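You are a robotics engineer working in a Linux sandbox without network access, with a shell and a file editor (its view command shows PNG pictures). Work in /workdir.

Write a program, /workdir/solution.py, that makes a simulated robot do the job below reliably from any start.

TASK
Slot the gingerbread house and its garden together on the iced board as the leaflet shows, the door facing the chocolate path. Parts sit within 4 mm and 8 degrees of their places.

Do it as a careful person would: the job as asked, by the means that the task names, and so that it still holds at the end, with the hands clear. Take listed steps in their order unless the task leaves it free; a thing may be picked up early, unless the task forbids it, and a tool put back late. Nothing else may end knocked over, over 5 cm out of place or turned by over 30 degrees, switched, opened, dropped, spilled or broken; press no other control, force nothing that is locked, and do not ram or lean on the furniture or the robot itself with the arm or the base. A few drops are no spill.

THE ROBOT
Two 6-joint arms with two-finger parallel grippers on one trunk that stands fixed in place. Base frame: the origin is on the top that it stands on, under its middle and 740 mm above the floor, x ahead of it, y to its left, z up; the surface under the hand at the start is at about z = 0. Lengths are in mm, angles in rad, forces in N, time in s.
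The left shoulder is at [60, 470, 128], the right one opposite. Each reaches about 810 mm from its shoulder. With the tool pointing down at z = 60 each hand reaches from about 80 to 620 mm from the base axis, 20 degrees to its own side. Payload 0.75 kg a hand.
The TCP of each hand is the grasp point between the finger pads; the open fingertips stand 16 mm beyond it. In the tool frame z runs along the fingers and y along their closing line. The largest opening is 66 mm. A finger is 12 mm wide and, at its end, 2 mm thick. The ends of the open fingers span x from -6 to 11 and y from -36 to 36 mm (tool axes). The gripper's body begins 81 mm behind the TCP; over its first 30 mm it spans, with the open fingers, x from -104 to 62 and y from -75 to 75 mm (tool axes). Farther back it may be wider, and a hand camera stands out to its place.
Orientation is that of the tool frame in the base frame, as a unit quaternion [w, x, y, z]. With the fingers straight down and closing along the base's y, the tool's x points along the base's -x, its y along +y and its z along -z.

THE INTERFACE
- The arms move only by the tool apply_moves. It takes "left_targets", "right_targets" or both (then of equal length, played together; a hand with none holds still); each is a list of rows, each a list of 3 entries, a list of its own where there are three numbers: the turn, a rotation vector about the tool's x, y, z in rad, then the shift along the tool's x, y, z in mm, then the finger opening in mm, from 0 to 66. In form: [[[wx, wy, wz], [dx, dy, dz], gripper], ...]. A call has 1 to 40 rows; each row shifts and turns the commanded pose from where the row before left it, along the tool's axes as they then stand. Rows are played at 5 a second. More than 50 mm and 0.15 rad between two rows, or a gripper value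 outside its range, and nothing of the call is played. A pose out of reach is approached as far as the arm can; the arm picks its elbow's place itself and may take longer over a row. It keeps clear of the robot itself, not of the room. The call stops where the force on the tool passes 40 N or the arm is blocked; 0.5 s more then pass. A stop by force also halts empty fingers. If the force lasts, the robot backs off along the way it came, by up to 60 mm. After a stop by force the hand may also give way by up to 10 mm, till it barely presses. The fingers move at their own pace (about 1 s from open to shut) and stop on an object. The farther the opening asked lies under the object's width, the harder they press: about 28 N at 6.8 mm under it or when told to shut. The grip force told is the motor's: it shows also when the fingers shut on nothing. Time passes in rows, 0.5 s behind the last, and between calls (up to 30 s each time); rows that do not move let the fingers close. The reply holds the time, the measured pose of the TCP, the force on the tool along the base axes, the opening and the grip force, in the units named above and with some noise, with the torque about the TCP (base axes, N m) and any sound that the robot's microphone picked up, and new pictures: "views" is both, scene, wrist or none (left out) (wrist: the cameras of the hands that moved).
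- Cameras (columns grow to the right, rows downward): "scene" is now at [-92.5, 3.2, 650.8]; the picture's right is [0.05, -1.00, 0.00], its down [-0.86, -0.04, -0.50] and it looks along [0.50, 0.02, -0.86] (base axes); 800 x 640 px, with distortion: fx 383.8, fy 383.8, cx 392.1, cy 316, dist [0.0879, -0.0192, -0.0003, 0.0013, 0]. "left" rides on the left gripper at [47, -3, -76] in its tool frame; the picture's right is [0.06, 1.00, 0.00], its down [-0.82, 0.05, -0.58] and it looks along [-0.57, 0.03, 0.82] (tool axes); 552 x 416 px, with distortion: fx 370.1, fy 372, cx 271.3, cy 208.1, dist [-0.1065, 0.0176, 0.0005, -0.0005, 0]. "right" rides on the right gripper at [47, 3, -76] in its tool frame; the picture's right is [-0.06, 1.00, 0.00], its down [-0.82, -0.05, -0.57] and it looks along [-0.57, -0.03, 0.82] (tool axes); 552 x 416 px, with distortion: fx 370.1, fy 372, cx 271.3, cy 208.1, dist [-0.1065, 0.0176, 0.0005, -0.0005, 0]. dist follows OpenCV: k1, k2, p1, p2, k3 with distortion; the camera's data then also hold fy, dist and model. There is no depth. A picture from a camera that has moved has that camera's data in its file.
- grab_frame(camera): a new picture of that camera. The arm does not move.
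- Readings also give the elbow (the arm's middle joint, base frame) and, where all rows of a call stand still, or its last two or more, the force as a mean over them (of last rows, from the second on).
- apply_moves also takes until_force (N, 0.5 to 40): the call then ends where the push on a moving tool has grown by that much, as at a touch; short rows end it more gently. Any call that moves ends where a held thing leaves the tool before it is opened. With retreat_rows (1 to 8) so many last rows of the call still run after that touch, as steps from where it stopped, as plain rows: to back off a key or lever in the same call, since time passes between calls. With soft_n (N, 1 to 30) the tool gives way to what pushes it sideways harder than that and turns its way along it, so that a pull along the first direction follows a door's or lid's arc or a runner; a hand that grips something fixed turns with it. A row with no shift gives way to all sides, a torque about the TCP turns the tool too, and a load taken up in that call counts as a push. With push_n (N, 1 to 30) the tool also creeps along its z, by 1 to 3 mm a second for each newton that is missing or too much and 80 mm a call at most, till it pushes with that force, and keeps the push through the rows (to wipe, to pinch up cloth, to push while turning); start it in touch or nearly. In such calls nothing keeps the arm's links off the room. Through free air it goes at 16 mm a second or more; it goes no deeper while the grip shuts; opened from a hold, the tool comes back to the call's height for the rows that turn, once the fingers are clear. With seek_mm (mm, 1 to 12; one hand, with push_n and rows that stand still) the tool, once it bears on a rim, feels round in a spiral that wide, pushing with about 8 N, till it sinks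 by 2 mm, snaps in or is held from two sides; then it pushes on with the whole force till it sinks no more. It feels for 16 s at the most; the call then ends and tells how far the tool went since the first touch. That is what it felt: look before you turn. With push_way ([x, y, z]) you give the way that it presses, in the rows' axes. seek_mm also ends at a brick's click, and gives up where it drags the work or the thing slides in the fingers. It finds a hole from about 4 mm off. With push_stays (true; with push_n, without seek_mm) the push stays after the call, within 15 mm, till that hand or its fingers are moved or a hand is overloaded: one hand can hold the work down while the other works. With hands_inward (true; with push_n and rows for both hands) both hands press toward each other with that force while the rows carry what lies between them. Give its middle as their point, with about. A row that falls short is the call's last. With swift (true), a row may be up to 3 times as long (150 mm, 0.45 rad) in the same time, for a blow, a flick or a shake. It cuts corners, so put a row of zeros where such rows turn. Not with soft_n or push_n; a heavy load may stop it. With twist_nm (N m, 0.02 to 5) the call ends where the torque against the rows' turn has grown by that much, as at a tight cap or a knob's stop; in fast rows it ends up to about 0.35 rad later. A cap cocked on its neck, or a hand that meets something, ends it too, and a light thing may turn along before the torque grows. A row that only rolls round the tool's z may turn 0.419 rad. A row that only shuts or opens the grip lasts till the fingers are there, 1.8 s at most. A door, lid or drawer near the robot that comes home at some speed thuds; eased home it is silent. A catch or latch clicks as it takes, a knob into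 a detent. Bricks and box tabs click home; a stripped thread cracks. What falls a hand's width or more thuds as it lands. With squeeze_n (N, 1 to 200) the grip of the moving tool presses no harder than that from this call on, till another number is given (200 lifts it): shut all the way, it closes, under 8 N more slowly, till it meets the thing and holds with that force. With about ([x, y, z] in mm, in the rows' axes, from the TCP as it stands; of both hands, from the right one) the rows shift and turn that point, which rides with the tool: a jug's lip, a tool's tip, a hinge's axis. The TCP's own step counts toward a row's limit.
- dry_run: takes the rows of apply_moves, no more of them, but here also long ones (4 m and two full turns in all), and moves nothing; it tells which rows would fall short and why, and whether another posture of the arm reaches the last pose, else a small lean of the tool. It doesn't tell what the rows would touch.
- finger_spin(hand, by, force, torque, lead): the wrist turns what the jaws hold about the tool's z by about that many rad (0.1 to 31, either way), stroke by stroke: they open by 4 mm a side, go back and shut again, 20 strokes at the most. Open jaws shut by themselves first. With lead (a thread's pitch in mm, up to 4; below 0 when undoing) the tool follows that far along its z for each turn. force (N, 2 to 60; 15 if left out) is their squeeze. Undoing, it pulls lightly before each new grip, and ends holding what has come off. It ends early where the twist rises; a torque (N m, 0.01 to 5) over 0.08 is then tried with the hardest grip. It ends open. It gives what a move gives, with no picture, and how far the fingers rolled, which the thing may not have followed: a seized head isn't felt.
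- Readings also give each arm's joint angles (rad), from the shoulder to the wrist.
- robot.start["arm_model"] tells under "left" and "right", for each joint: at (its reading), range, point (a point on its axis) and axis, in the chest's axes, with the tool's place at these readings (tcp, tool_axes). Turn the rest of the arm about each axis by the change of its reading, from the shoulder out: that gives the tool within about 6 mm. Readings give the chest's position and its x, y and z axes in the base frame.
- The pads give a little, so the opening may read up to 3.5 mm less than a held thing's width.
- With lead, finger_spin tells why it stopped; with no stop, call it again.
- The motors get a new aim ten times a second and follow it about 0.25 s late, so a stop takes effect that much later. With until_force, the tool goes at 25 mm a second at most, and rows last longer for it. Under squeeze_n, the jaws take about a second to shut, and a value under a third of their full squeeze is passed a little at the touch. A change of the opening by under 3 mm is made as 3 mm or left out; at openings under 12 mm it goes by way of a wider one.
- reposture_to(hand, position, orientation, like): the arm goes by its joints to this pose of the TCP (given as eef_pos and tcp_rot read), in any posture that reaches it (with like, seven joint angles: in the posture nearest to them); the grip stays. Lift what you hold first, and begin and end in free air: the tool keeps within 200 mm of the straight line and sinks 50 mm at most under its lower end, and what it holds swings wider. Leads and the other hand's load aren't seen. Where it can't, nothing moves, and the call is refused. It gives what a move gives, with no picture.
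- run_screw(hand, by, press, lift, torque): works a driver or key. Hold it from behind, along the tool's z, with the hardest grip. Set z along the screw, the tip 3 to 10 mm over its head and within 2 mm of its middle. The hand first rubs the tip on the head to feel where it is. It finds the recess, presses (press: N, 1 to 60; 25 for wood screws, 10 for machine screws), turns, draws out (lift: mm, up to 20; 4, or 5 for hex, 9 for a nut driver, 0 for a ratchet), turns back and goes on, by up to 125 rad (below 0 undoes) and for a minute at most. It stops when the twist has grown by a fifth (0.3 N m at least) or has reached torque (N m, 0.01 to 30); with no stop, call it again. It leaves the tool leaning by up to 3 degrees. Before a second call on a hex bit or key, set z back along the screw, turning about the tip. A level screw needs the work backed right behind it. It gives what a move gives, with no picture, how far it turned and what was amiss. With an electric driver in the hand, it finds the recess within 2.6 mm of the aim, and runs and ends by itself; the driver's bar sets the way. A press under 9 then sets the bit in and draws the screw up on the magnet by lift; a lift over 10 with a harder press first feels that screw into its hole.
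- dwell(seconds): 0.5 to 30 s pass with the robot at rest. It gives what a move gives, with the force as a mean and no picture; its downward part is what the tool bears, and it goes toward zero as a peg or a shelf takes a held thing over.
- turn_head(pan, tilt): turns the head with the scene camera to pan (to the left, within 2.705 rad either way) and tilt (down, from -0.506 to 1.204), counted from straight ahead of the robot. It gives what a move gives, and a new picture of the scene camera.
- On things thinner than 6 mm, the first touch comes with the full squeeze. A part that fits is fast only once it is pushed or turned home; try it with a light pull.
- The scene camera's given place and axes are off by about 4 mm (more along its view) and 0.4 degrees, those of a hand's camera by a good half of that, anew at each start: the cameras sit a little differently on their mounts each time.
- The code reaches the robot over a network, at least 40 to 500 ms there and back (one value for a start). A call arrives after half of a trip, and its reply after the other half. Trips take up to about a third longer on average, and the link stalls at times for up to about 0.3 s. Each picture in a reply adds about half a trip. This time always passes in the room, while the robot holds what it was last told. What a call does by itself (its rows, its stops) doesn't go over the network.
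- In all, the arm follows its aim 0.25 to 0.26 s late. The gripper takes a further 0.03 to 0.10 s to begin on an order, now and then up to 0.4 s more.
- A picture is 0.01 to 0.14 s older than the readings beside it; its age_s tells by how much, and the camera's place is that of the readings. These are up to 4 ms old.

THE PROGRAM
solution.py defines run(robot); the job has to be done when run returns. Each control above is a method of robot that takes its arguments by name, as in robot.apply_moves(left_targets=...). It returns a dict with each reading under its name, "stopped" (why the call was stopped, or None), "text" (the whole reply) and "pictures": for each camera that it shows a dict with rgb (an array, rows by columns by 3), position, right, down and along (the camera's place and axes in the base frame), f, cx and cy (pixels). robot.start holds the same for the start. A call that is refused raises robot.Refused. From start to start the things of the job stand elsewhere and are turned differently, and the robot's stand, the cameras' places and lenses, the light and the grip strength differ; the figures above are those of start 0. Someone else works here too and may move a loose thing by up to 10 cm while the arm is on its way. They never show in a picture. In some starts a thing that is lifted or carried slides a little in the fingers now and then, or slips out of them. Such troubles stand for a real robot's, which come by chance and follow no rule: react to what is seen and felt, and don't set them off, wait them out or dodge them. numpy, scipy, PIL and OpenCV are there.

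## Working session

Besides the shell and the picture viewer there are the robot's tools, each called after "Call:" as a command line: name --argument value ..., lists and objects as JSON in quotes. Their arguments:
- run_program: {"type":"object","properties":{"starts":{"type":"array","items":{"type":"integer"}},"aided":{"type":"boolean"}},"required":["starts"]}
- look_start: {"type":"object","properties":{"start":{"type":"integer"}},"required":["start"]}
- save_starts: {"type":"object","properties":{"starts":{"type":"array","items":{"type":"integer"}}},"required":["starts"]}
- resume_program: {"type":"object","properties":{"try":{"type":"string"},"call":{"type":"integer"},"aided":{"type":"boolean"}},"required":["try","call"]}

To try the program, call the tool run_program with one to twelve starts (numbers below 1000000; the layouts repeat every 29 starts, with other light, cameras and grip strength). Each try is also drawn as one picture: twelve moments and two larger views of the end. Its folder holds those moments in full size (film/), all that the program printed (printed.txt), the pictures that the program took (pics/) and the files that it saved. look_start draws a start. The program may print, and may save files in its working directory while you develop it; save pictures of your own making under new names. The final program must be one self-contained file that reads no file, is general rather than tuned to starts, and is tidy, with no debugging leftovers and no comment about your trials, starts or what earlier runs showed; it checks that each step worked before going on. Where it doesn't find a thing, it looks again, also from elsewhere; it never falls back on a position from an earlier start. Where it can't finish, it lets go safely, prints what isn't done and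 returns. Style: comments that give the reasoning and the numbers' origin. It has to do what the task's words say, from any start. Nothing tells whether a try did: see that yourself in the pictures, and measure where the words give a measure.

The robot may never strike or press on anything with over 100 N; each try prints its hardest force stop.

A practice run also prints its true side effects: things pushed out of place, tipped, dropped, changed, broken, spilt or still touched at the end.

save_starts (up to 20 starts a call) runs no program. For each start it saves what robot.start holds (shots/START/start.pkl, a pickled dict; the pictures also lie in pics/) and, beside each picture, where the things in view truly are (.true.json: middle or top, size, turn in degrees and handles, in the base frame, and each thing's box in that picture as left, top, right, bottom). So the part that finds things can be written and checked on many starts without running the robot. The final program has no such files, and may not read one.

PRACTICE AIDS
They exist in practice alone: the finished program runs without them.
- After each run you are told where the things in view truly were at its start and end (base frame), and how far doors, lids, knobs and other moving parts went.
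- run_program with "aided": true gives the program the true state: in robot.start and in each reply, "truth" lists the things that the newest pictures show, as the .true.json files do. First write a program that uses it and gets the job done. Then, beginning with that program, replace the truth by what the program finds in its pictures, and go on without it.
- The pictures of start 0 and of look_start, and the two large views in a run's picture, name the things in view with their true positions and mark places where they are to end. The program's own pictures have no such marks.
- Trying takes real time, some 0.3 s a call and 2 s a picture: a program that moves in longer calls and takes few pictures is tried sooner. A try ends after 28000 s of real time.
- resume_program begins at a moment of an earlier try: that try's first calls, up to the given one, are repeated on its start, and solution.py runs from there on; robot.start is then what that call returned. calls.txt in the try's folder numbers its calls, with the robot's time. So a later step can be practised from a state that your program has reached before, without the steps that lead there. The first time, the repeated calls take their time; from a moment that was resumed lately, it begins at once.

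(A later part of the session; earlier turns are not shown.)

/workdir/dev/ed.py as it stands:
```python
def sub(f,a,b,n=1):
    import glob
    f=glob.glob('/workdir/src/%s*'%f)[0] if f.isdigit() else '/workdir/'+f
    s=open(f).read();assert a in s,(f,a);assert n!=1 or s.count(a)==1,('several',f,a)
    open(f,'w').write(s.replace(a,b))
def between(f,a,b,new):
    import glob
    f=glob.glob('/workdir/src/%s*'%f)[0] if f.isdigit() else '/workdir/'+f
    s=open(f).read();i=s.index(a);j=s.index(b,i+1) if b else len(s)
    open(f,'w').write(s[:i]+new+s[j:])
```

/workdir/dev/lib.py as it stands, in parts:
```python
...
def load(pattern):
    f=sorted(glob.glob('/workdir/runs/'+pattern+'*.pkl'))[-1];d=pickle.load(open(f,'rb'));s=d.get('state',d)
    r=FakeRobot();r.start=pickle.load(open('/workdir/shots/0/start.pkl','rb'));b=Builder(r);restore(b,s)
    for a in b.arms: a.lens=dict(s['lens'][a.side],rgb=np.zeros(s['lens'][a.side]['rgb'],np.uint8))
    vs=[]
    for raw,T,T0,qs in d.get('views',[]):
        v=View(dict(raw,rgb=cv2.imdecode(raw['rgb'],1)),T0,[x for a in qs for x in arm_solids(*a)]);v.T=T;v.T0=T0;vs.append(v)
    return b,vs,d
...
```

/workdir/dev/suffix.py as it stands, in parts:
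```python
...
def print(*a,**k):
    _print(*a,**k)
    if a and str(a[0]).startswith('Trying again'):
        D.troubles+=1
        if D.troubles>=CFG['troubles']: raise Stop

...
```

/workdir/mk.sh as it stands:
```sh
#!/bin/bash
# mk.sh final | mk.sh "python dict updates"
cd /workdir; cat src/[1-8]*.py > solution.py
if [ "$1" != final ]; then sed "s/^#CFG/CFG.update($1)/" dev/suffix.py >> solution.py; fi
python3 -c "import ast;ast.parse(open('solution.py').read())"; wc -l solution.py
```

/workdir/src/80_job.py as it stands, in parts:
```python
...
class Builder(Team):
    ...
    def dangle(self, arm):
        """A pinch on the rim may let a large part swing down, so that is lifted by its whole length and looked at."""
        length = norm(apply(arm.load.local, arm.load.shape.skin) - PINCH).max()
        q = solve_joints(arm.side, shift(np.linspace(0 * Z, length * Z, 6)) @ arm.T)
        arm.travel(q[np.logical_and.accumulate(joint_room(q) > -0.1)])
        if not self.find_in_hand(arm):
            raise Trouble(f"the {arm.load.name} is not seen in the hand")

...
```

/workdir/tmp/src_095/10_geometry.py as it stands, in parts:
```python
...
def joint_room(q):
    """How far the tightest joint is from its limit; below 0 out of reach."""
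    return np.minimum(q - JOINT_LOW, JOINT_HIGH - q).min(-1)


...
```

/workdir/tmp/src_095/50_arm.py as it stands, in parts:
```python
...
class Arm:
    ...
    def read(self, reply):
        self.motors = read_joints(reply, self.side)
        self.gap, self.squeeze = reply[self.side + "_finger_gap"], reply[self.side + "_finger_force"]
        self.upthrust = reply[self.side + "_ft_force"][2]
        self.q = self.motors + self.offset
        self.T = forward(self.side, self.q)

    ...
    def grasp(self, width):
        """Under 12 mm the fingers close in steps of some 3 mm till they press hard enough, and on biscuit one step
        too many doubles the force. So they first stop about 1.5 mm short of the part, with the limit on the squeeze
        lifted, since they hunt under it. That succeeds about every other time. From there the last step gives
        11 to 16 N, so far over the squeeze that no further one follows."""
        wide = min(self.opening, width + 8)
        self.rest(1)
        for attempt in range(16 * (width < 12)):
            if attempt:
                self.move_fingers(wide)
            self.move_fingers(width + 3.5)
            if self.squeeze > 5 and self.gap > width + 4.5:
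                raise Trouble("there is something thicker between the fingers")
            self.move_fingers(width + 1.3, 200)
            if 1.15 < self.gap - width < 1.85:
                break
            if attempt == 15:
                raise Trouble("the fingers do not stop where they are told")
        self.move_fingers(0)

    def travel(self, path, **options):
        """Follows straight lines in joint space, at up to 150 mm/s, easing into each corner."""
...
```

Call:
run_program --starts '[13,23,8,14,5,1,9,10]' --aided true

```text
start 13: the program ran to its end; ended at 1106 s after 697 calls; force stops 0; side effects: none; picture: runs/096_start13/film.png
truly, at the start (base frame, mm): iced house board middle [319.0, 38.0, 13.0], turned -87.0 degrees; gingerbread side wall middle [312.0, 409.0, 54.0], turned -91.0 degrees; door gable middle [362.0, 409.0, 67.0], turned -91.0 degrees; gingerbread roof panel middle [265.0, -325.0, 32.0], turned 0.0 degrees; biscuit tree middle [410.0, 288.0, 56.0], turned -91.0 degrees; biscuit fence middle [415.0, -197.0, 33.0], turned -90.0 degrees; lollipop middle [310.0, -169.0, 45.0], turned -90.0 degrees; gingerbread side wall middle [262.0, 410.0, 54.0], turned -91.0 degrees; window gable middle [412.0, 408.0, 67.0], turned -91.0 degrees; gingerbread roof panel middle [385.0, -325.0, 32.0], turned 0.0 degrees; biscuit tree middle [360.0, 289.0, 56.0], turned -91.0 degrees; biscuit fence middle [365.0, -197.0, 33.0], turned -90.0 degrees; lollipop middle [310.0, -222.0, 45.0], turned -90.0 degrees; gingerbread chimney middle [265.0, -154.0, 41.0], turned -23.0 degrees; gingerbread man middle [310.0, 289.0, 54.0], turned -91.0 degrees; biscuit snowman middle [260.0, 290.0, 54.0], turned -91.0 degrees
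truly, at the end (base frame, mm): iced house board middle [319.0, 38.0, 13.0], turned -87.0 degrees; gingerbread side wall middle [351.0, 85.0, 60.0], turned 3.0 degrees; door gable middle [314.0, 38.0, 85.0], turned -87.0 degrees; gingerbread roof panel middle [265.0, -325.0, 32.0], turned 0.0 degrees; biscuit tree middle [410.0, 288.0, 56.0], turned -91.0 degrees; biscuit fence middle [415.0, -197.0, 33.0], turned -90.0 degrees; lollipop middle [310.0, -169.0, 45.0], turned -90.0 degrees; gingerbread side wall middle [356.0, -5.0, 60.0], turned -177.0 degrees; window gable middle [394.0, 42.0, 85.0], turned -87.0 degrees; gingerbread roof panel middle [385.0, -325.0, 32.0], turned 0.0 degrees; biscuit tree middle [360.0, 288.0, 56.0], turned -91.0 degrees; biscuit fence middle [365.0, -197.0, 33.0], turned -90.0 degrees; lollipop middle [310.0, -222.0, 45.0], turned -90.0 degrees; gingerbread chimney middle [265.0, -154.0, 41.0], turned -23.0 degrees; gingerbread man middle [310.0, 289.0, 54.0], turned -91.0 degrees; biscuit snowman middle [260.0, 290.0, 54.0], turned -91.0 degrees

start 23: the program ran to its end; ended at 961 s after 482 calls; force stops 0; side effects: none; picture: runs/096_start23/film.png
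truly, at the start (base frame, mm): iced house board middle [328.0, 25.0, 13.0], turned -90.0 degrees; gingerbread side wall middle [323.0, 397.0, 54.0], turned -99.0 degrees; door gable middle [373.0, 390.0, 67.0], turned -99.0 degrees; gingerbread roof panel middle [267.0, -324.0, 32.0], turned 2.0 degrees; biscuit tree middle [404.0, 263.0, 56.0], turned -99.0 degrees; biscuit fence middle [413.0, -192.0, 33.0], turned -88.0 degrees; lollipop middle [307.0, -167.0, 45.0], turned -88.0 degrees; gingerbread side wall middle [274.0, 405.0, 54.0], turned -99.0 degrees; window gable middle [422.0, 382.0, 67.0], turned -99.0 degrees; gingerbread roof panel middle [387.0, -321.0, 32.0], turned 2.0 degrees; biscuit tree middle [354.0, 271.0, 56.0], turned -99.0 degrees; biscuit fence middle [363.0, -193.0, 33.0], turned -88.0 degrees; lollipop middle [308.0, -220.0, 45.0], turned -88.0 degrees; gingerbread chimney middle [236.0, -169.0, 41.0], turned 136.0 degrees; gingerbread man middle [305.0, 279.0, 54.0], turned -99.0 degrees; biscuit snowman middle [255.0, 286.0, 54.0], turned -99.0 degrees
truly, at the end (base frame, mm): iced house board middle [328.0, 25.0, 13.0], turned -90.0 degrees; gingerbread side wall middle [363.0, -20.0, 60.0], turned 179.0 degrees; door gable middle [323.0, 26.0, 85.0], turned -91.0 degrees; gingerbread roof panel middle [267.0, -324.0, 32.0], turned 2.0 degrees; biscuit tree middle [404.0, 263.0, 56.0], turned -99.0 degrees; biscuit fence middle [413.0, -192.0, 33.0], turned -88.0 degrees; lollipop middle [307.0, -167.0, 45.0], turned -88.0 degrees; gingerbread side wall middle [364.0, 70.0, 60.0], turned 180.0 degrees; window gable middle [403.0, 24.0, 85.0], turned -90.0 degrees; gingerbread roof panel middle [387.0, -321.0, 32.0], turned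 2.0 degrees; biscuit tree middle [354.0, 271.0, 56.0], turned -99.0 degrees; biscuit fence middle [363.0, -193.0, 33.0], turned -88.0 degrees; lollipop middle [308.0, -220.0, 45.0], turned -88.0 degrees; gingerbread chimney middle [236.0, -169.0, 41.0], turned 136.0 degrees; gingerbread man middle [305.0, 279.0, 54.0], turned -99.0 degrees; biscuit snowman middle [255.0, 286.0, 54.0], turned -99.0 degrees

start 8: the program ran to its end; ended at 884 s after 561 calls; force stops 0; side effects: none; picture: runs/096_start8/film.png
truly, at the start (base frame, mm): iced house board middle [276.0, 38.0, 13.0], turned -5.0 degrees; gingerbread side wall middle [323.0, 375.0, 54.0], turned -88.0 degrees; door gable middle [373.0, 377.0, 67.0], turned -88.0 degrees; gingerbread roof panel middle [265.0, -325.0, 32.0], turned 0.0 degrees; biscuit tree middle [428.0, 259.0, 56.0], turned -88.0 degrees; biscuit fence middle [415.0, -197.0, 33.0], turned -90.0 degrees; lollipop middle [310.0, -169.0, 45.0], turned -90.0 degrees; gingerbread side wall middle [273.0, 373.0, 54.0], turned -88.0 degrees; window gable middle [423.0, 379.0, 67.0], turned -88.0 degrees; gingerbread roof panel middle [394.0, -343.0, 32.0], turned 2.0 degrees; biscuit tree middle [378.0, 257.0, 56.0], turned -88.0 degrees; biscuit fence middle [365.0, -197.0, 33.0], turned -90.0 degrees; lollipop middle [489.0, -209.0, 5.0], turned -38.0 degrees; gingerbread chimney middle [272.0, -159.0, 41.0], turned -102.0 degrees; gingerbread man middle [328.0, 255.0, 54.0], turned -88.0 degrees; biscuit snowman middle [278.0, 253.0, 54.0], turned -88.0 degrees
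truly, at the end (base frame, mm): iced house board middle [276.0, 38.0, 13.0], turned -5.0 degrees; gingerbread side wall middle [234.0, 76.0, 60.0], turned -96.0 degrees; door gable middle [275.0, 32.0, 85.0], turned -5.0 degrees; gingerbread roof panel middle [265.0, -325.0, 32.0], turned 0.0 degrees; biscuit tree middle [428.0, 259.0, 56.0], turned -88.0 degrees; biscuit fence middle [415.0, -197.0, 33.0], turned -90.0 degrees; lollipop middle [310.0, -169.0, 45.0], turned -90.0 degrees; gingerbread side wall middle [324.0, 68.0, 60.0], turned 84.0 degrees; window gable middle [283.0, 112.0, 85.0], turned -6.0 degrees; gingerbread roof panel middle [394.0, -343.0, 32.0], turned 2.0 degrees; biscuit tree middle [378.0, 257.0, 56.0], turned -88.0 degrees; biscuit fence middle [365.0, -197.0, 33.0], turned -90.0 degrees; lollipop middle [489.0, -209.0, 5.0], turned -38.0 degrees; gingerbread chimney middle [272.0, -159.0, 41.0], turned -102.0 degrees; gingerbread man middle [328.0, 255.0, 54.0], turned -88.0 degrees; biscuit snowman middle [278.0, 253.0, 54.0], turned -88.0 degrees

start 14: the program ran to its end; ended at 532 s after 280 calls; force stops 0; side effects: none; picture: runs/096_start14/film.png
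truly, at the start (base frame, mm): iced house board middle [272.0, 21.0, 13.0], turned 177.0 degrees; gingerbread side wall middle [334.0, 363.0, 54.0], turned -99.0 degrees; door gable middle [384.0, 355.0, 67.0], turned -99.0 degrees; gingerbread roof panel middle [274.0, -381.0, 32.0], turned 17.0 degrees; biscuit tree middle [414.0, 229.0, 56.0], turned -99.0 degrees; biscuit fence middle [381.0, -216.0, 33.0], turned -73.0 degrees; lollipop middle [273.0, -219.0, 45.0], turned -73.0 degrees; gingerbread side wall middle [285.0, 371.0, 54.0], turned -99.0 degrees; window gable middle [433.0, 348.0, 67.0], turned -99.0 degrees; gingerbread roof panel middle [389.0, -347.0, 32.0], turned 17.0 degrees; biscuit tree middle [365.0, 237.0, 56.0], turned -99.0 degrees; biscuit fence middle [333.0, -230.0, 33.0], turned -73.0 degrees; lollipop middle [288.0, -270.0, 45.0], turned -73.0 degrees; gingerbread chimney middle [239.0, -237.0, 41.0], turned 11.0 degrees; gingerbread man middle [316.0, 245.0, 54.0], turned -99.0 degrees; biscuit snowman middle [266.0, 253.0, 54.0], turned -99.0 degrees
truly, at the end (base frame, mm): iced house board middle [272.0, 21.0, 13.0], turned 177.0 degrees; gingerbread side wall middle [334.0, 363.0, 54.0], turned -99.0 degrees; door gable middle [384.0, 355.0, 67.0], turned -99.0 degrees; gingerbread roof panel middle [274.0, -381.0, 32.0], turned 17.0 degrees; biscuit tree middle [414.0, 229.0, 56.0], turned -99.0 degrees; lollipop middle [273.0, -219.0, 45.0], turned -73.0 degrees; gingerbread side wall middle [316.0, -16.0, 60.0], turned 87.0 degrees; window gable middle [433.0, 348.0, 67.0], turned -99.0 degrees; gingerbread roof panel middle [389.0, -347.0, 32.0], turned 17.0 degrees; biscuit tree middle [365.0, 237.0, 56.0], turned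 -99.0 degrees; biscuit fence middle [333.0, -230.0, 33.0], turned -73.0 degrees; lollipop middle [288.0, -270.0, 45.0], turned -73.0 degrees; gingerbread chimney middle [239.0, -237.0, 41.0], turned 11.0 degrees; gingerbread man middle [316.0, 245.0, 54.0], turned -99.0 degrees; biscuit snowman middle [266.0, 253.0, 54.0], turned -99.0 degrees; roof rack middle [318.0, -318.0, 9.0], turned -73.0 degrees

start 5: the program ran to its end; ended at 580 s after 291 calls; force stops 0; side effects: none; picture: runs/096_start5/film.png
truly, at the start (base frame, mm): iced house board middle [334.0, 46.0, 13.0], turned -91.0 degrees; gingerbread side wall middle [330.0, 389.0, 54.0], turned -92.0 degrees; door gable middle [380.0, 387.0, 67.0], turned -92.0 degrees; gingerbread roof panel middle [265.0, -325.0, 32.0], turned 0.0 degrees; biscuit tree middle [425.0, 265.0, 56.0], turned -92.0 degrees; biscuit fence middle [415.0, -197.0, 33.0], turned -90.0 degrees; lollipop middle [326.0, -120.0, 27.0], turned -39.0 degrees; gingerbread side wall middle [280.0, 391.0, 54.0], turned -92.0 degrees; window gable middle [430.0, 385.0, 67.0], turned -92.0 degrees; gingerbread roof panel middle [412.0, -375.0, 32.0], turned 162.0 degrees; biscuit tree middle [375.0, 267.0, 56.0], turned -92.0 degrees; biscuit fence middle [365.0, -197.0, 33.0], turned -90.0 degrees; lollipop middle [472.0, -221.0, 5.0], turned -28.0 degrees; gingerbread chimney middle [216.0, -176.0, 41.0], turned 95.0 degrees; gingerbread man middle [325.0, 269.0, 54.0], turned -92.0 degrees; biscuit snowman middle [275.0, 271.0, 54.0], turned -92.0 degrees
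truly, at the end (base frame, mm): iced house board middle [334.0, 46.0, 13.0], turned -91.0 degrees; gingerbread side wall middle [330.0, 389.0, 54.0], turned -92.0 degrees; door gable middle [380.0, 387.0, 67.0], turned -92.0 degrees; gingerbread roof panel middle [265.0, -325.0, 32.0], turned 0.0 degrees; biscuit tree middle [425.0, 265.0, 56.0], turned -92.0 degrees; biscuit fence middle [415.0, -197.0, 33.0], turned -90.0 degrees; lollipop middle [93.0, -26.0, 5.0], turned -59.0 degrees; gingerbread side wall middle [370.0, 90.0, 60.0], turned 179.0 degrees; window gable middle [430.0, 385.0, 67.0], turned -92.0 degrees; gingerbread roof panel middle [412.0, -375.0, 32.0], turned 162.0 degrees; biscuit tree middle [375.0, 267.0, 56.0], turned -92.0 degrees; biscuit fence middle [365.0, -197.0, 33.0], turned -90.0 degrees; lollipop middle [472.0, -221.0, 5.0], turned -28.0 degrees; gingerbread chimney middle [216.0, -176.0, 41.0], turned 95.0 degrees; gingerbread man middle [325.0, 269.0, 54.0], turned -92.0 degrees; biscuit snowman middle [275.0, 271.0, 54.0], turned -92.0 degrees

start 1: the program ran to its end; ended at 858 s after 497 calls; force stops 0; side effects: none; picture: runs/096_start1/film.png
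truly, at the start (base frame, mm): iced house board middle [343.0, 42.0, 13.0], turned -92.0 degrees; gingerbread side wall middle [319.0, 402.0, 54.0], turned -91.0 degrees; door gable middle [369.0, 401.0, 67.0], turned -91.0 degrees; gingerbread roof panel middle [265.0, -325.0, 32.0], turned 0.0 degrees; biscuit tree middle [417.0, 280.0, 56.0], turned -91.0 degrees; biscuit fence middle [415.0, -197.0, 33.0], turned -90.0 degrees; lollipop middle [463.0, -172.0, 5.0], turned 32.0 degrees; gingerbread side wall middle [269.0, 403.0, 54.0], turned -91.0 degrees; window gable middle [419.0, 400.0, 67.0], turned -91.0 degrees; gingerbread roof panel middle [385.0, -325.0, 32.0], turned 0.0 degrees; biscuit tree middle [367.0, 281.0, 56.0], turned -91.0 degrees; biscuit fence middle [365.0, -197.0, 33.0], turned -90.0 degrees; lollipop middle [310.0, -222.0, 45.0], turned -90.0 degrees; gingerbread chimney middle [229.0, -188.0, 41.0], turned 16.0 degrees; gingerbread man middle [317.0, 282.0, 54.0], turned -91.0 degrees; biscuit snowman middle [267.0, 283.0, 54.0], turned -91.0 degrees
truly, at the end (base frame, mm): iced house board middle [343.0, 42.0, 13.0], turned -92.0 degrees; gingerbread side wall middle [375.0, -5.0, 60.0], turned 178.0 degrees; door gable middle [369.0, 401.0, 67.0], turned -91.0 degrees; gingerbread roof panel middle [265.0, -325.0, 32.0], turned 0.0 degrees; biscuit tree middle [417.0, 280.0, 56.0], turned -91.0 degrees; biscuit fence middle [415.0, -197.0, 33.0], turned -90.0 degrees; lollipop middle [105.0, -26.0, 5.0], turned 121.0 degrees; gingerbread side wall middle [379.0, 85.0, 60.0], turned 178.0 degrees; window gable middle [419.0, 400.0, 67.0], turned -91.0 degrees; gingerbread roof panel middle [385.0, -325.0, 32.0], turned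 0.0 degrees; biscuit tree middle [367.0, 281.0, 56.0], turned -91.0 degrees; biscuit fence middle [365.0, -197.0, 33.0], turned -90.0 degrees; lollipop middle [310.0, -222.0, 45.0], turned -90.0 degrees; gingerbread chimney middle [229.0, -188.0, 41.0], turned 16.0 degrees; gingerbread man middle [317.0, 282.0, 54.0], turned -91.0 degrees; biscuit snowman middle [267.0, 283.0, 54.0], turned -91.0 degrees

start 9: the program ran to its end; ended at 939 s after 484 calls; force stops 0; side effects: none; picture: runs/096_start9/film.png
truly, at the start (base frame, mm): iced house board middle [329.0, 41.0, 13.0], turned -94.0 degrees; gingerbread side wall middle [324.0, 395.0, 54.0], turned -83.0 degrees; door gable middle [373.0, 401.0, 67.0], turned -83.0 degrees; gingerbread roof panel middle [265.0, -325.0, 32.0], turned 0.0 degrees; biscuit tree middle [437.0, 287.0, 56.0], turned -83.0 degrees; biscuit fence middle [415.0, -197.0, 33.0], turned -90.0 degrees; lollipop middle [461.0, -252.0, 5.0], turned 3.0 degrees; gingerbread side wall middle [274.0, 389.0, 54.0], turned -83.0 degrees; window gable middle [423.0, 407.0, 67.0], turned -83.0 degrees; gingerbread roof panel middle [401.0, -369.0, 32.0], turned -23.0 degrees; biscuit tree middle [387.0, 282.0, 56.0], turned -83.0 degrees; biscuit fence middle [365.0, -197.0, 33.0], turned -90.0 degrees; lollipop middle [324.0, -131.0, 5.0], turned 106.0 degrees; gingerbread chimney middle [459.0, -171.0, 23.0], turned -94.0 degrees; gingerbread man middle [337.0, 276.0, 54.0], turned -83.0 degrees; biscuit snowman middle [288.0, 270.0, 54.0], turned -83.0 degrees
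truly, at the end (base frame, mm): iced house board middle [329.0, 41.0, 13.0], turned -94.0 degrees; gingerbread side wall middle [361.0, -6.0, 60.0], turned -4.0 degrees; door gable middle [373.0, 401.0, 67.0], turned -83.0 degrees; gingerbread roof panel middle [265.0, -353.0, 32.0], turned 0.0 degrees; biscuit tree middle [437.0, 287.0, 56.0], turned -83.0 degrees; biscuit fence middle [414.0, -225.0, 33.0], turned -90.0 degrees; lollipop middle [461.0, -252.0, 5.0], turned 3.0 degrees; gingerbread side wall middle [367.0, 84.0, 60.0], turned 176.0 degrees; window gable middle [423.0, 407.0, 67.0], turned -83.0 degrees; gingerbread roof panel middle [401.0, -396.0, 32.0], turned -23.0 degrees; biscuit tree middle [387.0, 282.0, 56.0], turned -83.0 degrees; biscuit fence middle [364.0, -226.0, 33.0], turned -90.0 degrees; lollipop middle [125.0, -30.0, 5.0], turned 119.0 degrees; gingerbread chimney middle [459.0, -171.0, 23.0], turned -94.0 degrees; gingerbread man middle [337.0, 276.0, 54.0], turned -83.0 degrees; biscuit snowman middle [288.0, 270.0, 54.0], turned -83.0 degrees

start 10: the program ran to its end; ended at 1329 s after 661 calls; force stops 0; side effects: none; picture: runs/096_start10/film.png
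truly, at the start (base frame, mm): iced house board middle [303.0, 45.0, 13.0], turned -92.0 degrees; gingerbread side wall middle [260.0, 411.0, 54.0], turned -88.0 degrees; door gable middle [310.0, 412.0, 67.0], turned -88.0 degrees; gingerbread roof panel middle [223.0, -383.0, 32.0], turned 13.0 degrees; biscuit tree middle [363.0, 294.0, 56.0], turned -88.0 degrees; biscuit fence middle [340.0, -225.0, 33.0], turned -77.0 degrees; lollipop middle [269.0, -121.0, 5.0], turned 93.0 degrees; gingerbread side wall middle [210.0, 409.0, 54.0], turned -88.0 degrees; window gable middle [360.0, 414.0, 67.0], turned -88.0 degrees; gingerbread roof panel middle [340.0, -356.0, 32.0], turned 13.0 degrees; biscuit tree middle [313.0, 292.0, 56.0], turned -88.0 degrees; biscuit fence middle [291.0, -236.0, 33.0], turned -77.0 degrees; lollipop middle [244.0, -273.0, 45.0], turned -77.0 degrees; gingerbread chimney middle [386.0, -207.0, 23.0], turned 123.0 degrees; gingerbread man middle [263.0, 291.0, 54.0], turned -88.0 degrees; biscuit snowman middle [213.0, 289.0, 54.0], turned -88.0 degrees
truly, at the end (base frame, mm): iced house board middle [303.0, 45.0, 13.0], turned -92.0 degrees; gingerbread side wall middle [339.0, 89.0, 60.0], turned 179.0 degrees; door gable middle [302.0, 412.0, 67.0], turned -88.0 degrees; gingerbread roof panel middle [223.0, -383.0, 32.0], turned 13.0 degrees; biscuit tree middle [363.0, 294.0, 56.0], turned -88.0 degrees; biscuit fence middle [340.0, -225.0, 33.0], turned -77.0 degrees; lollipop middle [109.0, -82.0, 5.0], turned 147.0 degrees; gingerbread side wall middle [337.0, -1.0, 60.0], turned 179.0 degrees; window gable middle [378.0, 43.0, 85.0], turned -91.0 degrees; gingerbread roof panel middle [340.0, -356.0, 32.0], turned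 13.0 degrees; biscuit tree middle [313.0, 292.0, 56.0], turned -88.0 degrees; biscuit fence middle [291.0, -236.0, 33.0], turned -77.0 degrees; lollipop middle [244.0, -273.0, 45.0], turned -77.0 degrees; gingerbread chimney middle [386.0, -207.0, 23.0], turned 123.0 degrees; gingerbread man middle [263.0, 291.0, 54.0], turned -88.0 degrees; biscuit snowman middle [213.0, 289.0, 54.0], turned -88.0 degrees
```

```bash
cd /workdir; for s in 13 23 8 14 5 1 9 10; do echo == $s; grep -v '^$' runs/096_start$s/printed.txt | sed -n '/DROP/,$p' | grep -E 'DROP|find |route|Trying|!!|in hand|slide|LAY|DRAG|GRASP|LOSE|HARD' | sed 's/  */ /g' | cut -c1-135 | head -34; done
```

```text
== 13
 502 802 486s DROP door gable [ 5.4 -1.7 66.3]
Trying again: dropped on purpose.
 508 810 489s LOSE door gable
 530 846 508s find door gable 0.79 [300.6 416. 22.4] est-true [-0.4 6. 0.4] tilt 90/90 yaw 88/-93 7s
 530 846 512s route door gable left 15.2 [-29. -4. 104.] w16 z[-0. 1. -0.] b18 ('via', True, array([550., 300., -0.])) 4s
 544 876 520s slide left 18 in 7, short 3.4, aside 0.5 f [-2.3, 0.0, 20.2]
 547 880 522s GRASP left w16.0 in 3: from 32.5 to 15.2/7
 561 905 537s in hand True [-0.9 -0.8 -4. ] [-2.6 2.7 -1.1]
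 562 908 544s route door gable left 8.2 [-29. -4. 104.] w16 z[-0. 1. -0.] b18 ('via', True, array([550., 270., 0.])) 5s
 592 963 571s route door gable left 1.3 [ 0. 0. 98.] w8 z[-0.4 0. -0.9] b36 1s
 646 1034 594s GRASP left w8.0 in 37: from 9.6 to 7.4/8
== 23
 382 769 470s DROP door gable [ 4.2 -13.5 67.7]
Trying again: dropped on purpose.
 388 779 472s LOSE door gable
 410 823 492s find door gable 0.81 [310.1 390.9 22.5] est-true [-1.9 -3.1 0.5] tilt 90/90 yaw 79/-101 5s
 410 823 496s route door gable left 10.3 [ 29. -5. 104.] w16 z[-0.2 1. -0.2] b24 5s
 424 857 506s slide left 25 in 7, short 6.3, aside 1.5 f [-5.1, 3.9, 15.9]
 427 861 509s GRASP left w16.0 in 3: from 22.4 to 15.0/7
 441 889 526s in hand True [ 12.4 -9.7 -23.9] [56.2 55.3 0.5]
 442 893 528s route door gable left 0.6 [ 29. -5. 104.] w16 z[-0.2 1. -0.2] b24 1s
== 8
 375 616 438s DROP door gable [25.4 -7.6 63.6]
Trying again: dropped on purpose.
 381 624 441s LOSE door gable
 403 658 458s find door gable 0.84 [445.9 361.8 22.1] est-true [ 9.9 -1.2 0.1] tilt 90/90 yaw -107/-107 4s
 403 658 459s route door gable left 8.5 [-30. -6. 106.] w16 z[ 0.3 0.9 -0.4] b24 0s
 429 694 472s GRASP left w16.0 in 3: from 34.5 to 15.5/6
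 437 702 478s !! left None ['left hand out of reach, approached as far as the arm can: row 12 (row 12: joint 5 at its end (1 is at the 
Trying again: the left arm stopped: out of reach.
 445 718 492s in hand True [-11.7 -2.8 2.5] [ 12.4 -45.1 -3.2]
 447 727 501s route door gable left 7.8 [-30. -6. 106.] w16 z[ 0.3 0.9 -0.4] b24 ('via', True, array([525., 300., -0.])) 3s
 481 779 529s route door gable left 1.3 [ 0. 0. 98.] w8 z[ 0.4 -0. -0.9] b36 1s
 515 820 541s GRASP left w8.0 in 13: from 9.8 to 7.2/12
== 14
 122 306 270s DROP wall [ 3.5 -23.6 84.8]
Trying again: dropped on purpose.
 128 314 273s LOSE wall
 150 353 290s find wall 0.76 [283.2 360.6 63. ] est-true [-6.8 0.6 -1. ] tilt 0/0 yaw -98/-98 2s
 150 353 290s route wall left 1.4 [ 0. 0. 74.] w8 z[-0.4 0. -0.9] b42 0s
 150 353 291s route wall left 1.7 [ 0. 0. 74.] w8 z[-0.2 0. -1. ] b42 0s
 236 470 337s GRASP left w8.0 in 67: from 9.7 to 7.2/10
== 5
 188 425 357s DROP wall [10.2 -2.4 89.7]
Trying again: dropped on purpose.
 194 434 360s LOSE wall
 216 473 376s find wall 0.75 [296.2 390.3 63.8] est-true [ 8.2 -0.7 -0.2] tilt 1/0 yaw -92/-91 2s
 216 473 377s route wall left 1.4 [ 0. 0. 74.] w8 z[-0. 0. -1.] b36 0s
 216 473 377s route wall left 1.5 [ 0. 0. 74.] w8 z[-0. 0. -1.] b36 0s
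 239 511 392s GRASP left w8.0 in 7: from 9.5 to 7.2/10
== 1
 330 617 427s DROP wall [ 8.8 -24.9 85.8]
Trying again: dropped on purpose.
 336 626 429s LOSE wall
 358 658 445s find wall 0.69 [322.2 388. 63.1] est-true [-2.8 -1. -0.9] tilt 0/0 yaw -90/-90 3s
 360 666 451s find wall 0.76 [322. 388. 63.5] est-true [-3. -1. -0.5] tilt 0/0 yaw 90/-90 3s
 360 666 451s route wall left 1.9 [ 0. 0. 74.] w8 z[ 0.4 -0. -0.9] b42 0s
 445 793 491s GRASP left w8.0 in 67: from 9.6 to 7.2/10
== 9
 289 621 406s DROP wall [ 8.1 -3.7 90.2]
Trying again: dropped on purpose.
 295 630 408s LOSE wall
 316 671 428s find wall 0.86 [272.4 391.2 21.3] est-true [-4.6 2.2 -0.7] tilt 90/90 yaw -86/-87 5s
 316 671 431s route wall left 14.6 [54. 6. 60.] w17 z[-0. -0.9 -0.5] b24 ('via', True, array([550., 240., -0.])) 3s
 336 709 443s GRASP left w16.8 in 3: from 24.0 to 16.8/6
 372 764 470s route wall left 1.4 [ 0. 0. 74.] w8 z[ 0.4 -0. -0.9] b42 0s
 437 867 499s GRASP left w8.0 in 43: from 9.6 to 7.2/14
== 10
 445 887 533s DROP window gable [ 8.5 -2.2 68.9]
Trying again: dropped on purpose.
 451 897 536s LOSE window gable
 471 938 552s find window gable 0.35 [356.1 412.8 76.4] est-true [25.1 -0.2 8.4] tilt 4/31 yaw 92/-88 3s
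 475 953 560s find window gable 0.46 [300.8 393.8 77. ] est-true [-30.2 -19.2 9. ] tilt 10/31 yaw 93/-88 3s
 477 962 565s find window gable 0.19 [326.2 385.1 55. ] est-true [ -4.8 -27.9 -13. ] tilt 142/31 yaw 92/-88 2s
 481 976 571s find window gable 0.05 [211.6 436.8 51. ] est-true [-119.4 23.8 -17. ] tilt 141/31 yaw -98/-88 2s
 486 996 580s find window gable 0.40 [361.9 390.2 77.1] est-true [ 30.9 -22.8 9.1] tilt 2/31 yaw 92/-88 3s
 488 1006 586s find window gable 0.73 [330.6 410.8 68.3] est-true [-0.4 -2.2 0.3] tilt 30/31 yaw -88/-88 3s
 488 1006 590s route window gable left 13.5 [-57. 6. 20.] w15 z[-0. -0.7 -0.7] b30 ('via', True, array([475., 210., 0.])) 4s
 509 1044 603s GRASP left w15.4 in 3: from 21.3 to 14.7/6
 523 1074 620s in hand True [ 1.1 -0.9 -3.1] [ 0.7 -0.1 -0.5]
 533 1109 640s in hand True [-0.4 0.3 -0.4] [ 0.2 -0.4 0.1]
 535 1121 649s route window gable left 8.4 [-57. 6. 20.] w15 z[-0. -0.7 -0.7] b30 ('via', True, array([525., 210., 0.])) 3s
 565 1174 674s route window gable left 1.3 [ 0. 0. 98.] w8 z[ 0.4 -0. -0.9] b36 0s
 612 1252 700s GRASP left w8.0 in 25: from 9.3 to 7.2/13
```

```bash
cd /workdir; cat > tmp/a.py <<'EOF'
import glob,re,pickle,numpy as np,collections
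np.set_printoptions(linewidth=200,precision=1,suppress=True)
for d in sorted(glob.glob('runs/09[1256]*')):
    s=open(d+'/printed.txt').read();out=[]
    for side in 'left','right':
        m=re.findall(r'GRASP %s w(\d+\.\d) in (\d+): from ([\d.]+) to ([\d.]+)/(\d+)'%side,s)
        out.append(side[0]+' '+','.join(str((int(n)-1)//6) for w,n,*_ in m if float(w)<12))
    print(d[5:],*out,s.count('do not stop'))
C=pickle.load(open('runs/096_start14/calls.pkl','rb'));print([(c[6],round(c[8])) for c in C if 168<c[0]<=236 and c[2]=='dwell'])
C=pickle.load(open('runs/096_start1/calls.pkl','rb'));print([(c[6],round(c[8])) for c in C if 377<c[0]<=445 and c[2]=='dwell'])
EOF
python3 tmp/a.py
```

```text
091_start126 l 1,9,7,1,2,4,1,3,2,1 r 1,3,6 0
091_start128 l 4,1,5,2,4,1,1,3,1 r 2,2,8,4 0
091_start132 l 1,4,1,1,4,1,3,5,1,1 r 1,1,8,1 0
091_start134 l 4,2,10,8,8,7,2,1 r 2,4,1 0
091_start136 l 4,2,1,5,1,4,3,1,8,4,7 r 4,1,3,1,2 0
091_start140 l 8,7,1,3,8,2,8,6,1 r 4,4,1,5,12 0
091_start142 l 5,3,5,7,4,2,5,4,1 r 5,3,3 0
091_start144 l 2,1,5,1,1,1,1,3 r 5,10,2,1 0
092_start147 l 1,1,5,1,4,1,5,9,1 r 8,5,4,2,1,1,3 0
092_start152 l 9,1,1,1,5,4,4,4 r 6,6,9 0
092_start154 l 2,1,1,1,5,1,3,1,1 r 5,3,2,1,5 0
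092_start156 l 6,6,4,4,1,3,2,4,1 r 4,1,1,2,2 0
092_start159 l 2,2,3,1,5,1,4,2,1 r 1,1,3,3 1
092_start167 l 4,2,4,6,2,3,3,7,3,1 r 9,4,1 0
092_start172 l 8,5,10,4,2,2,1,4 r 1,9,1 0
092_start173 l 4,4,1,1,2,3,4,3 r 7,1,8 0
095_start200 l 1,2,1,2,7,3,1,2,4 r 5,2,1 0
095_start202 l 6,4,4,13,4,2,6,5 r 2,2,5,1 0
096_start1 l 4,2,11 r 13 0
096_start10 l 4,3,12,4 r 6 0
096_start13 l 5,7,4,6,7,6 r  0
096_start14 l 5,11 r  0
096_start23 l 2,4,4,1 r  0
096_start5 l 6,1 r 1 0
096_start8 l 1,1,7,5,2 r  0
096_start9 l 2,3,7 r 1 0
[]
[]
```

```bash
cd /workdir; cat > tmp/e.py <<'EOF'
from ed import *
between('50','        """Under 12 mm the fingers close','        wide = min(','''        """Under 12 mm the fingers close in steps of some 3 mm till they press hard enough, and on biscuit one step
        too many doubles the force. So they first stop about 1.5 mm short of the part, with the limit on the squeeze
        lifted, since they hunt under it; they are not that exact, so this takes several goes. From there the last
        step gives 11 to 16 N, so far over the squeeze that no further one follows."""
''')
sub('50','range(16 * (width < 12))','range(30 * (width < 12))')
sub('50','if attempt == 15:','if attempt == 29:')
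sub('80','        arm.travel(q[np.logical_and.accumulate(joint_room(q) > -0.1)])\n','        arm.travel(q[:2 + np.logical_and.accumulate(joint_room(q[2:]) > 0).sum()])\n')
EOF
./py tmp/e.py; ./mk.sh "verbose=0,troubles=7,drop=[('fence',1),('fence',2),('fence',3)],skip=('wall','door gable','window gable','roof panel','chimney','tree','man','snowman','lollipop')"; cat > tmp/a.py <<'EOF'
import pickle
for n in range(29):
    s=pickle.load(open('shots/%d/start.pkl'%n,'rb'));k=int(10*sum(s['left_eef_pos'])+10*sum(s['right_eef_pos'][:2]));print(n,k%3,45+k%31,end=' | ')
EOF
python3 tmp/a.py
```

```text
2595 solution.py
0 2 52 | 1 2 74 | 2 0 75 | 3 2 68 | 4 0 55 | 5 2 68 | 6 0 53 | 7 1 52 | 8 0 67 | 9 0 72 | 10 2 65 | 11 2 48 | 12 0 55 | 13 2 59 | 14 2 67 | 15 1 61 | 16 2 47 | 17 1 71 | 18 0 53 | 19 2 51 | 20 0 70 | 21 2 70 | 22 0 53 | 23 2 55 | 24 2 51 | 25 2 68 | 26 0 62 | 27 1 72 | 28 2 73 | 
```

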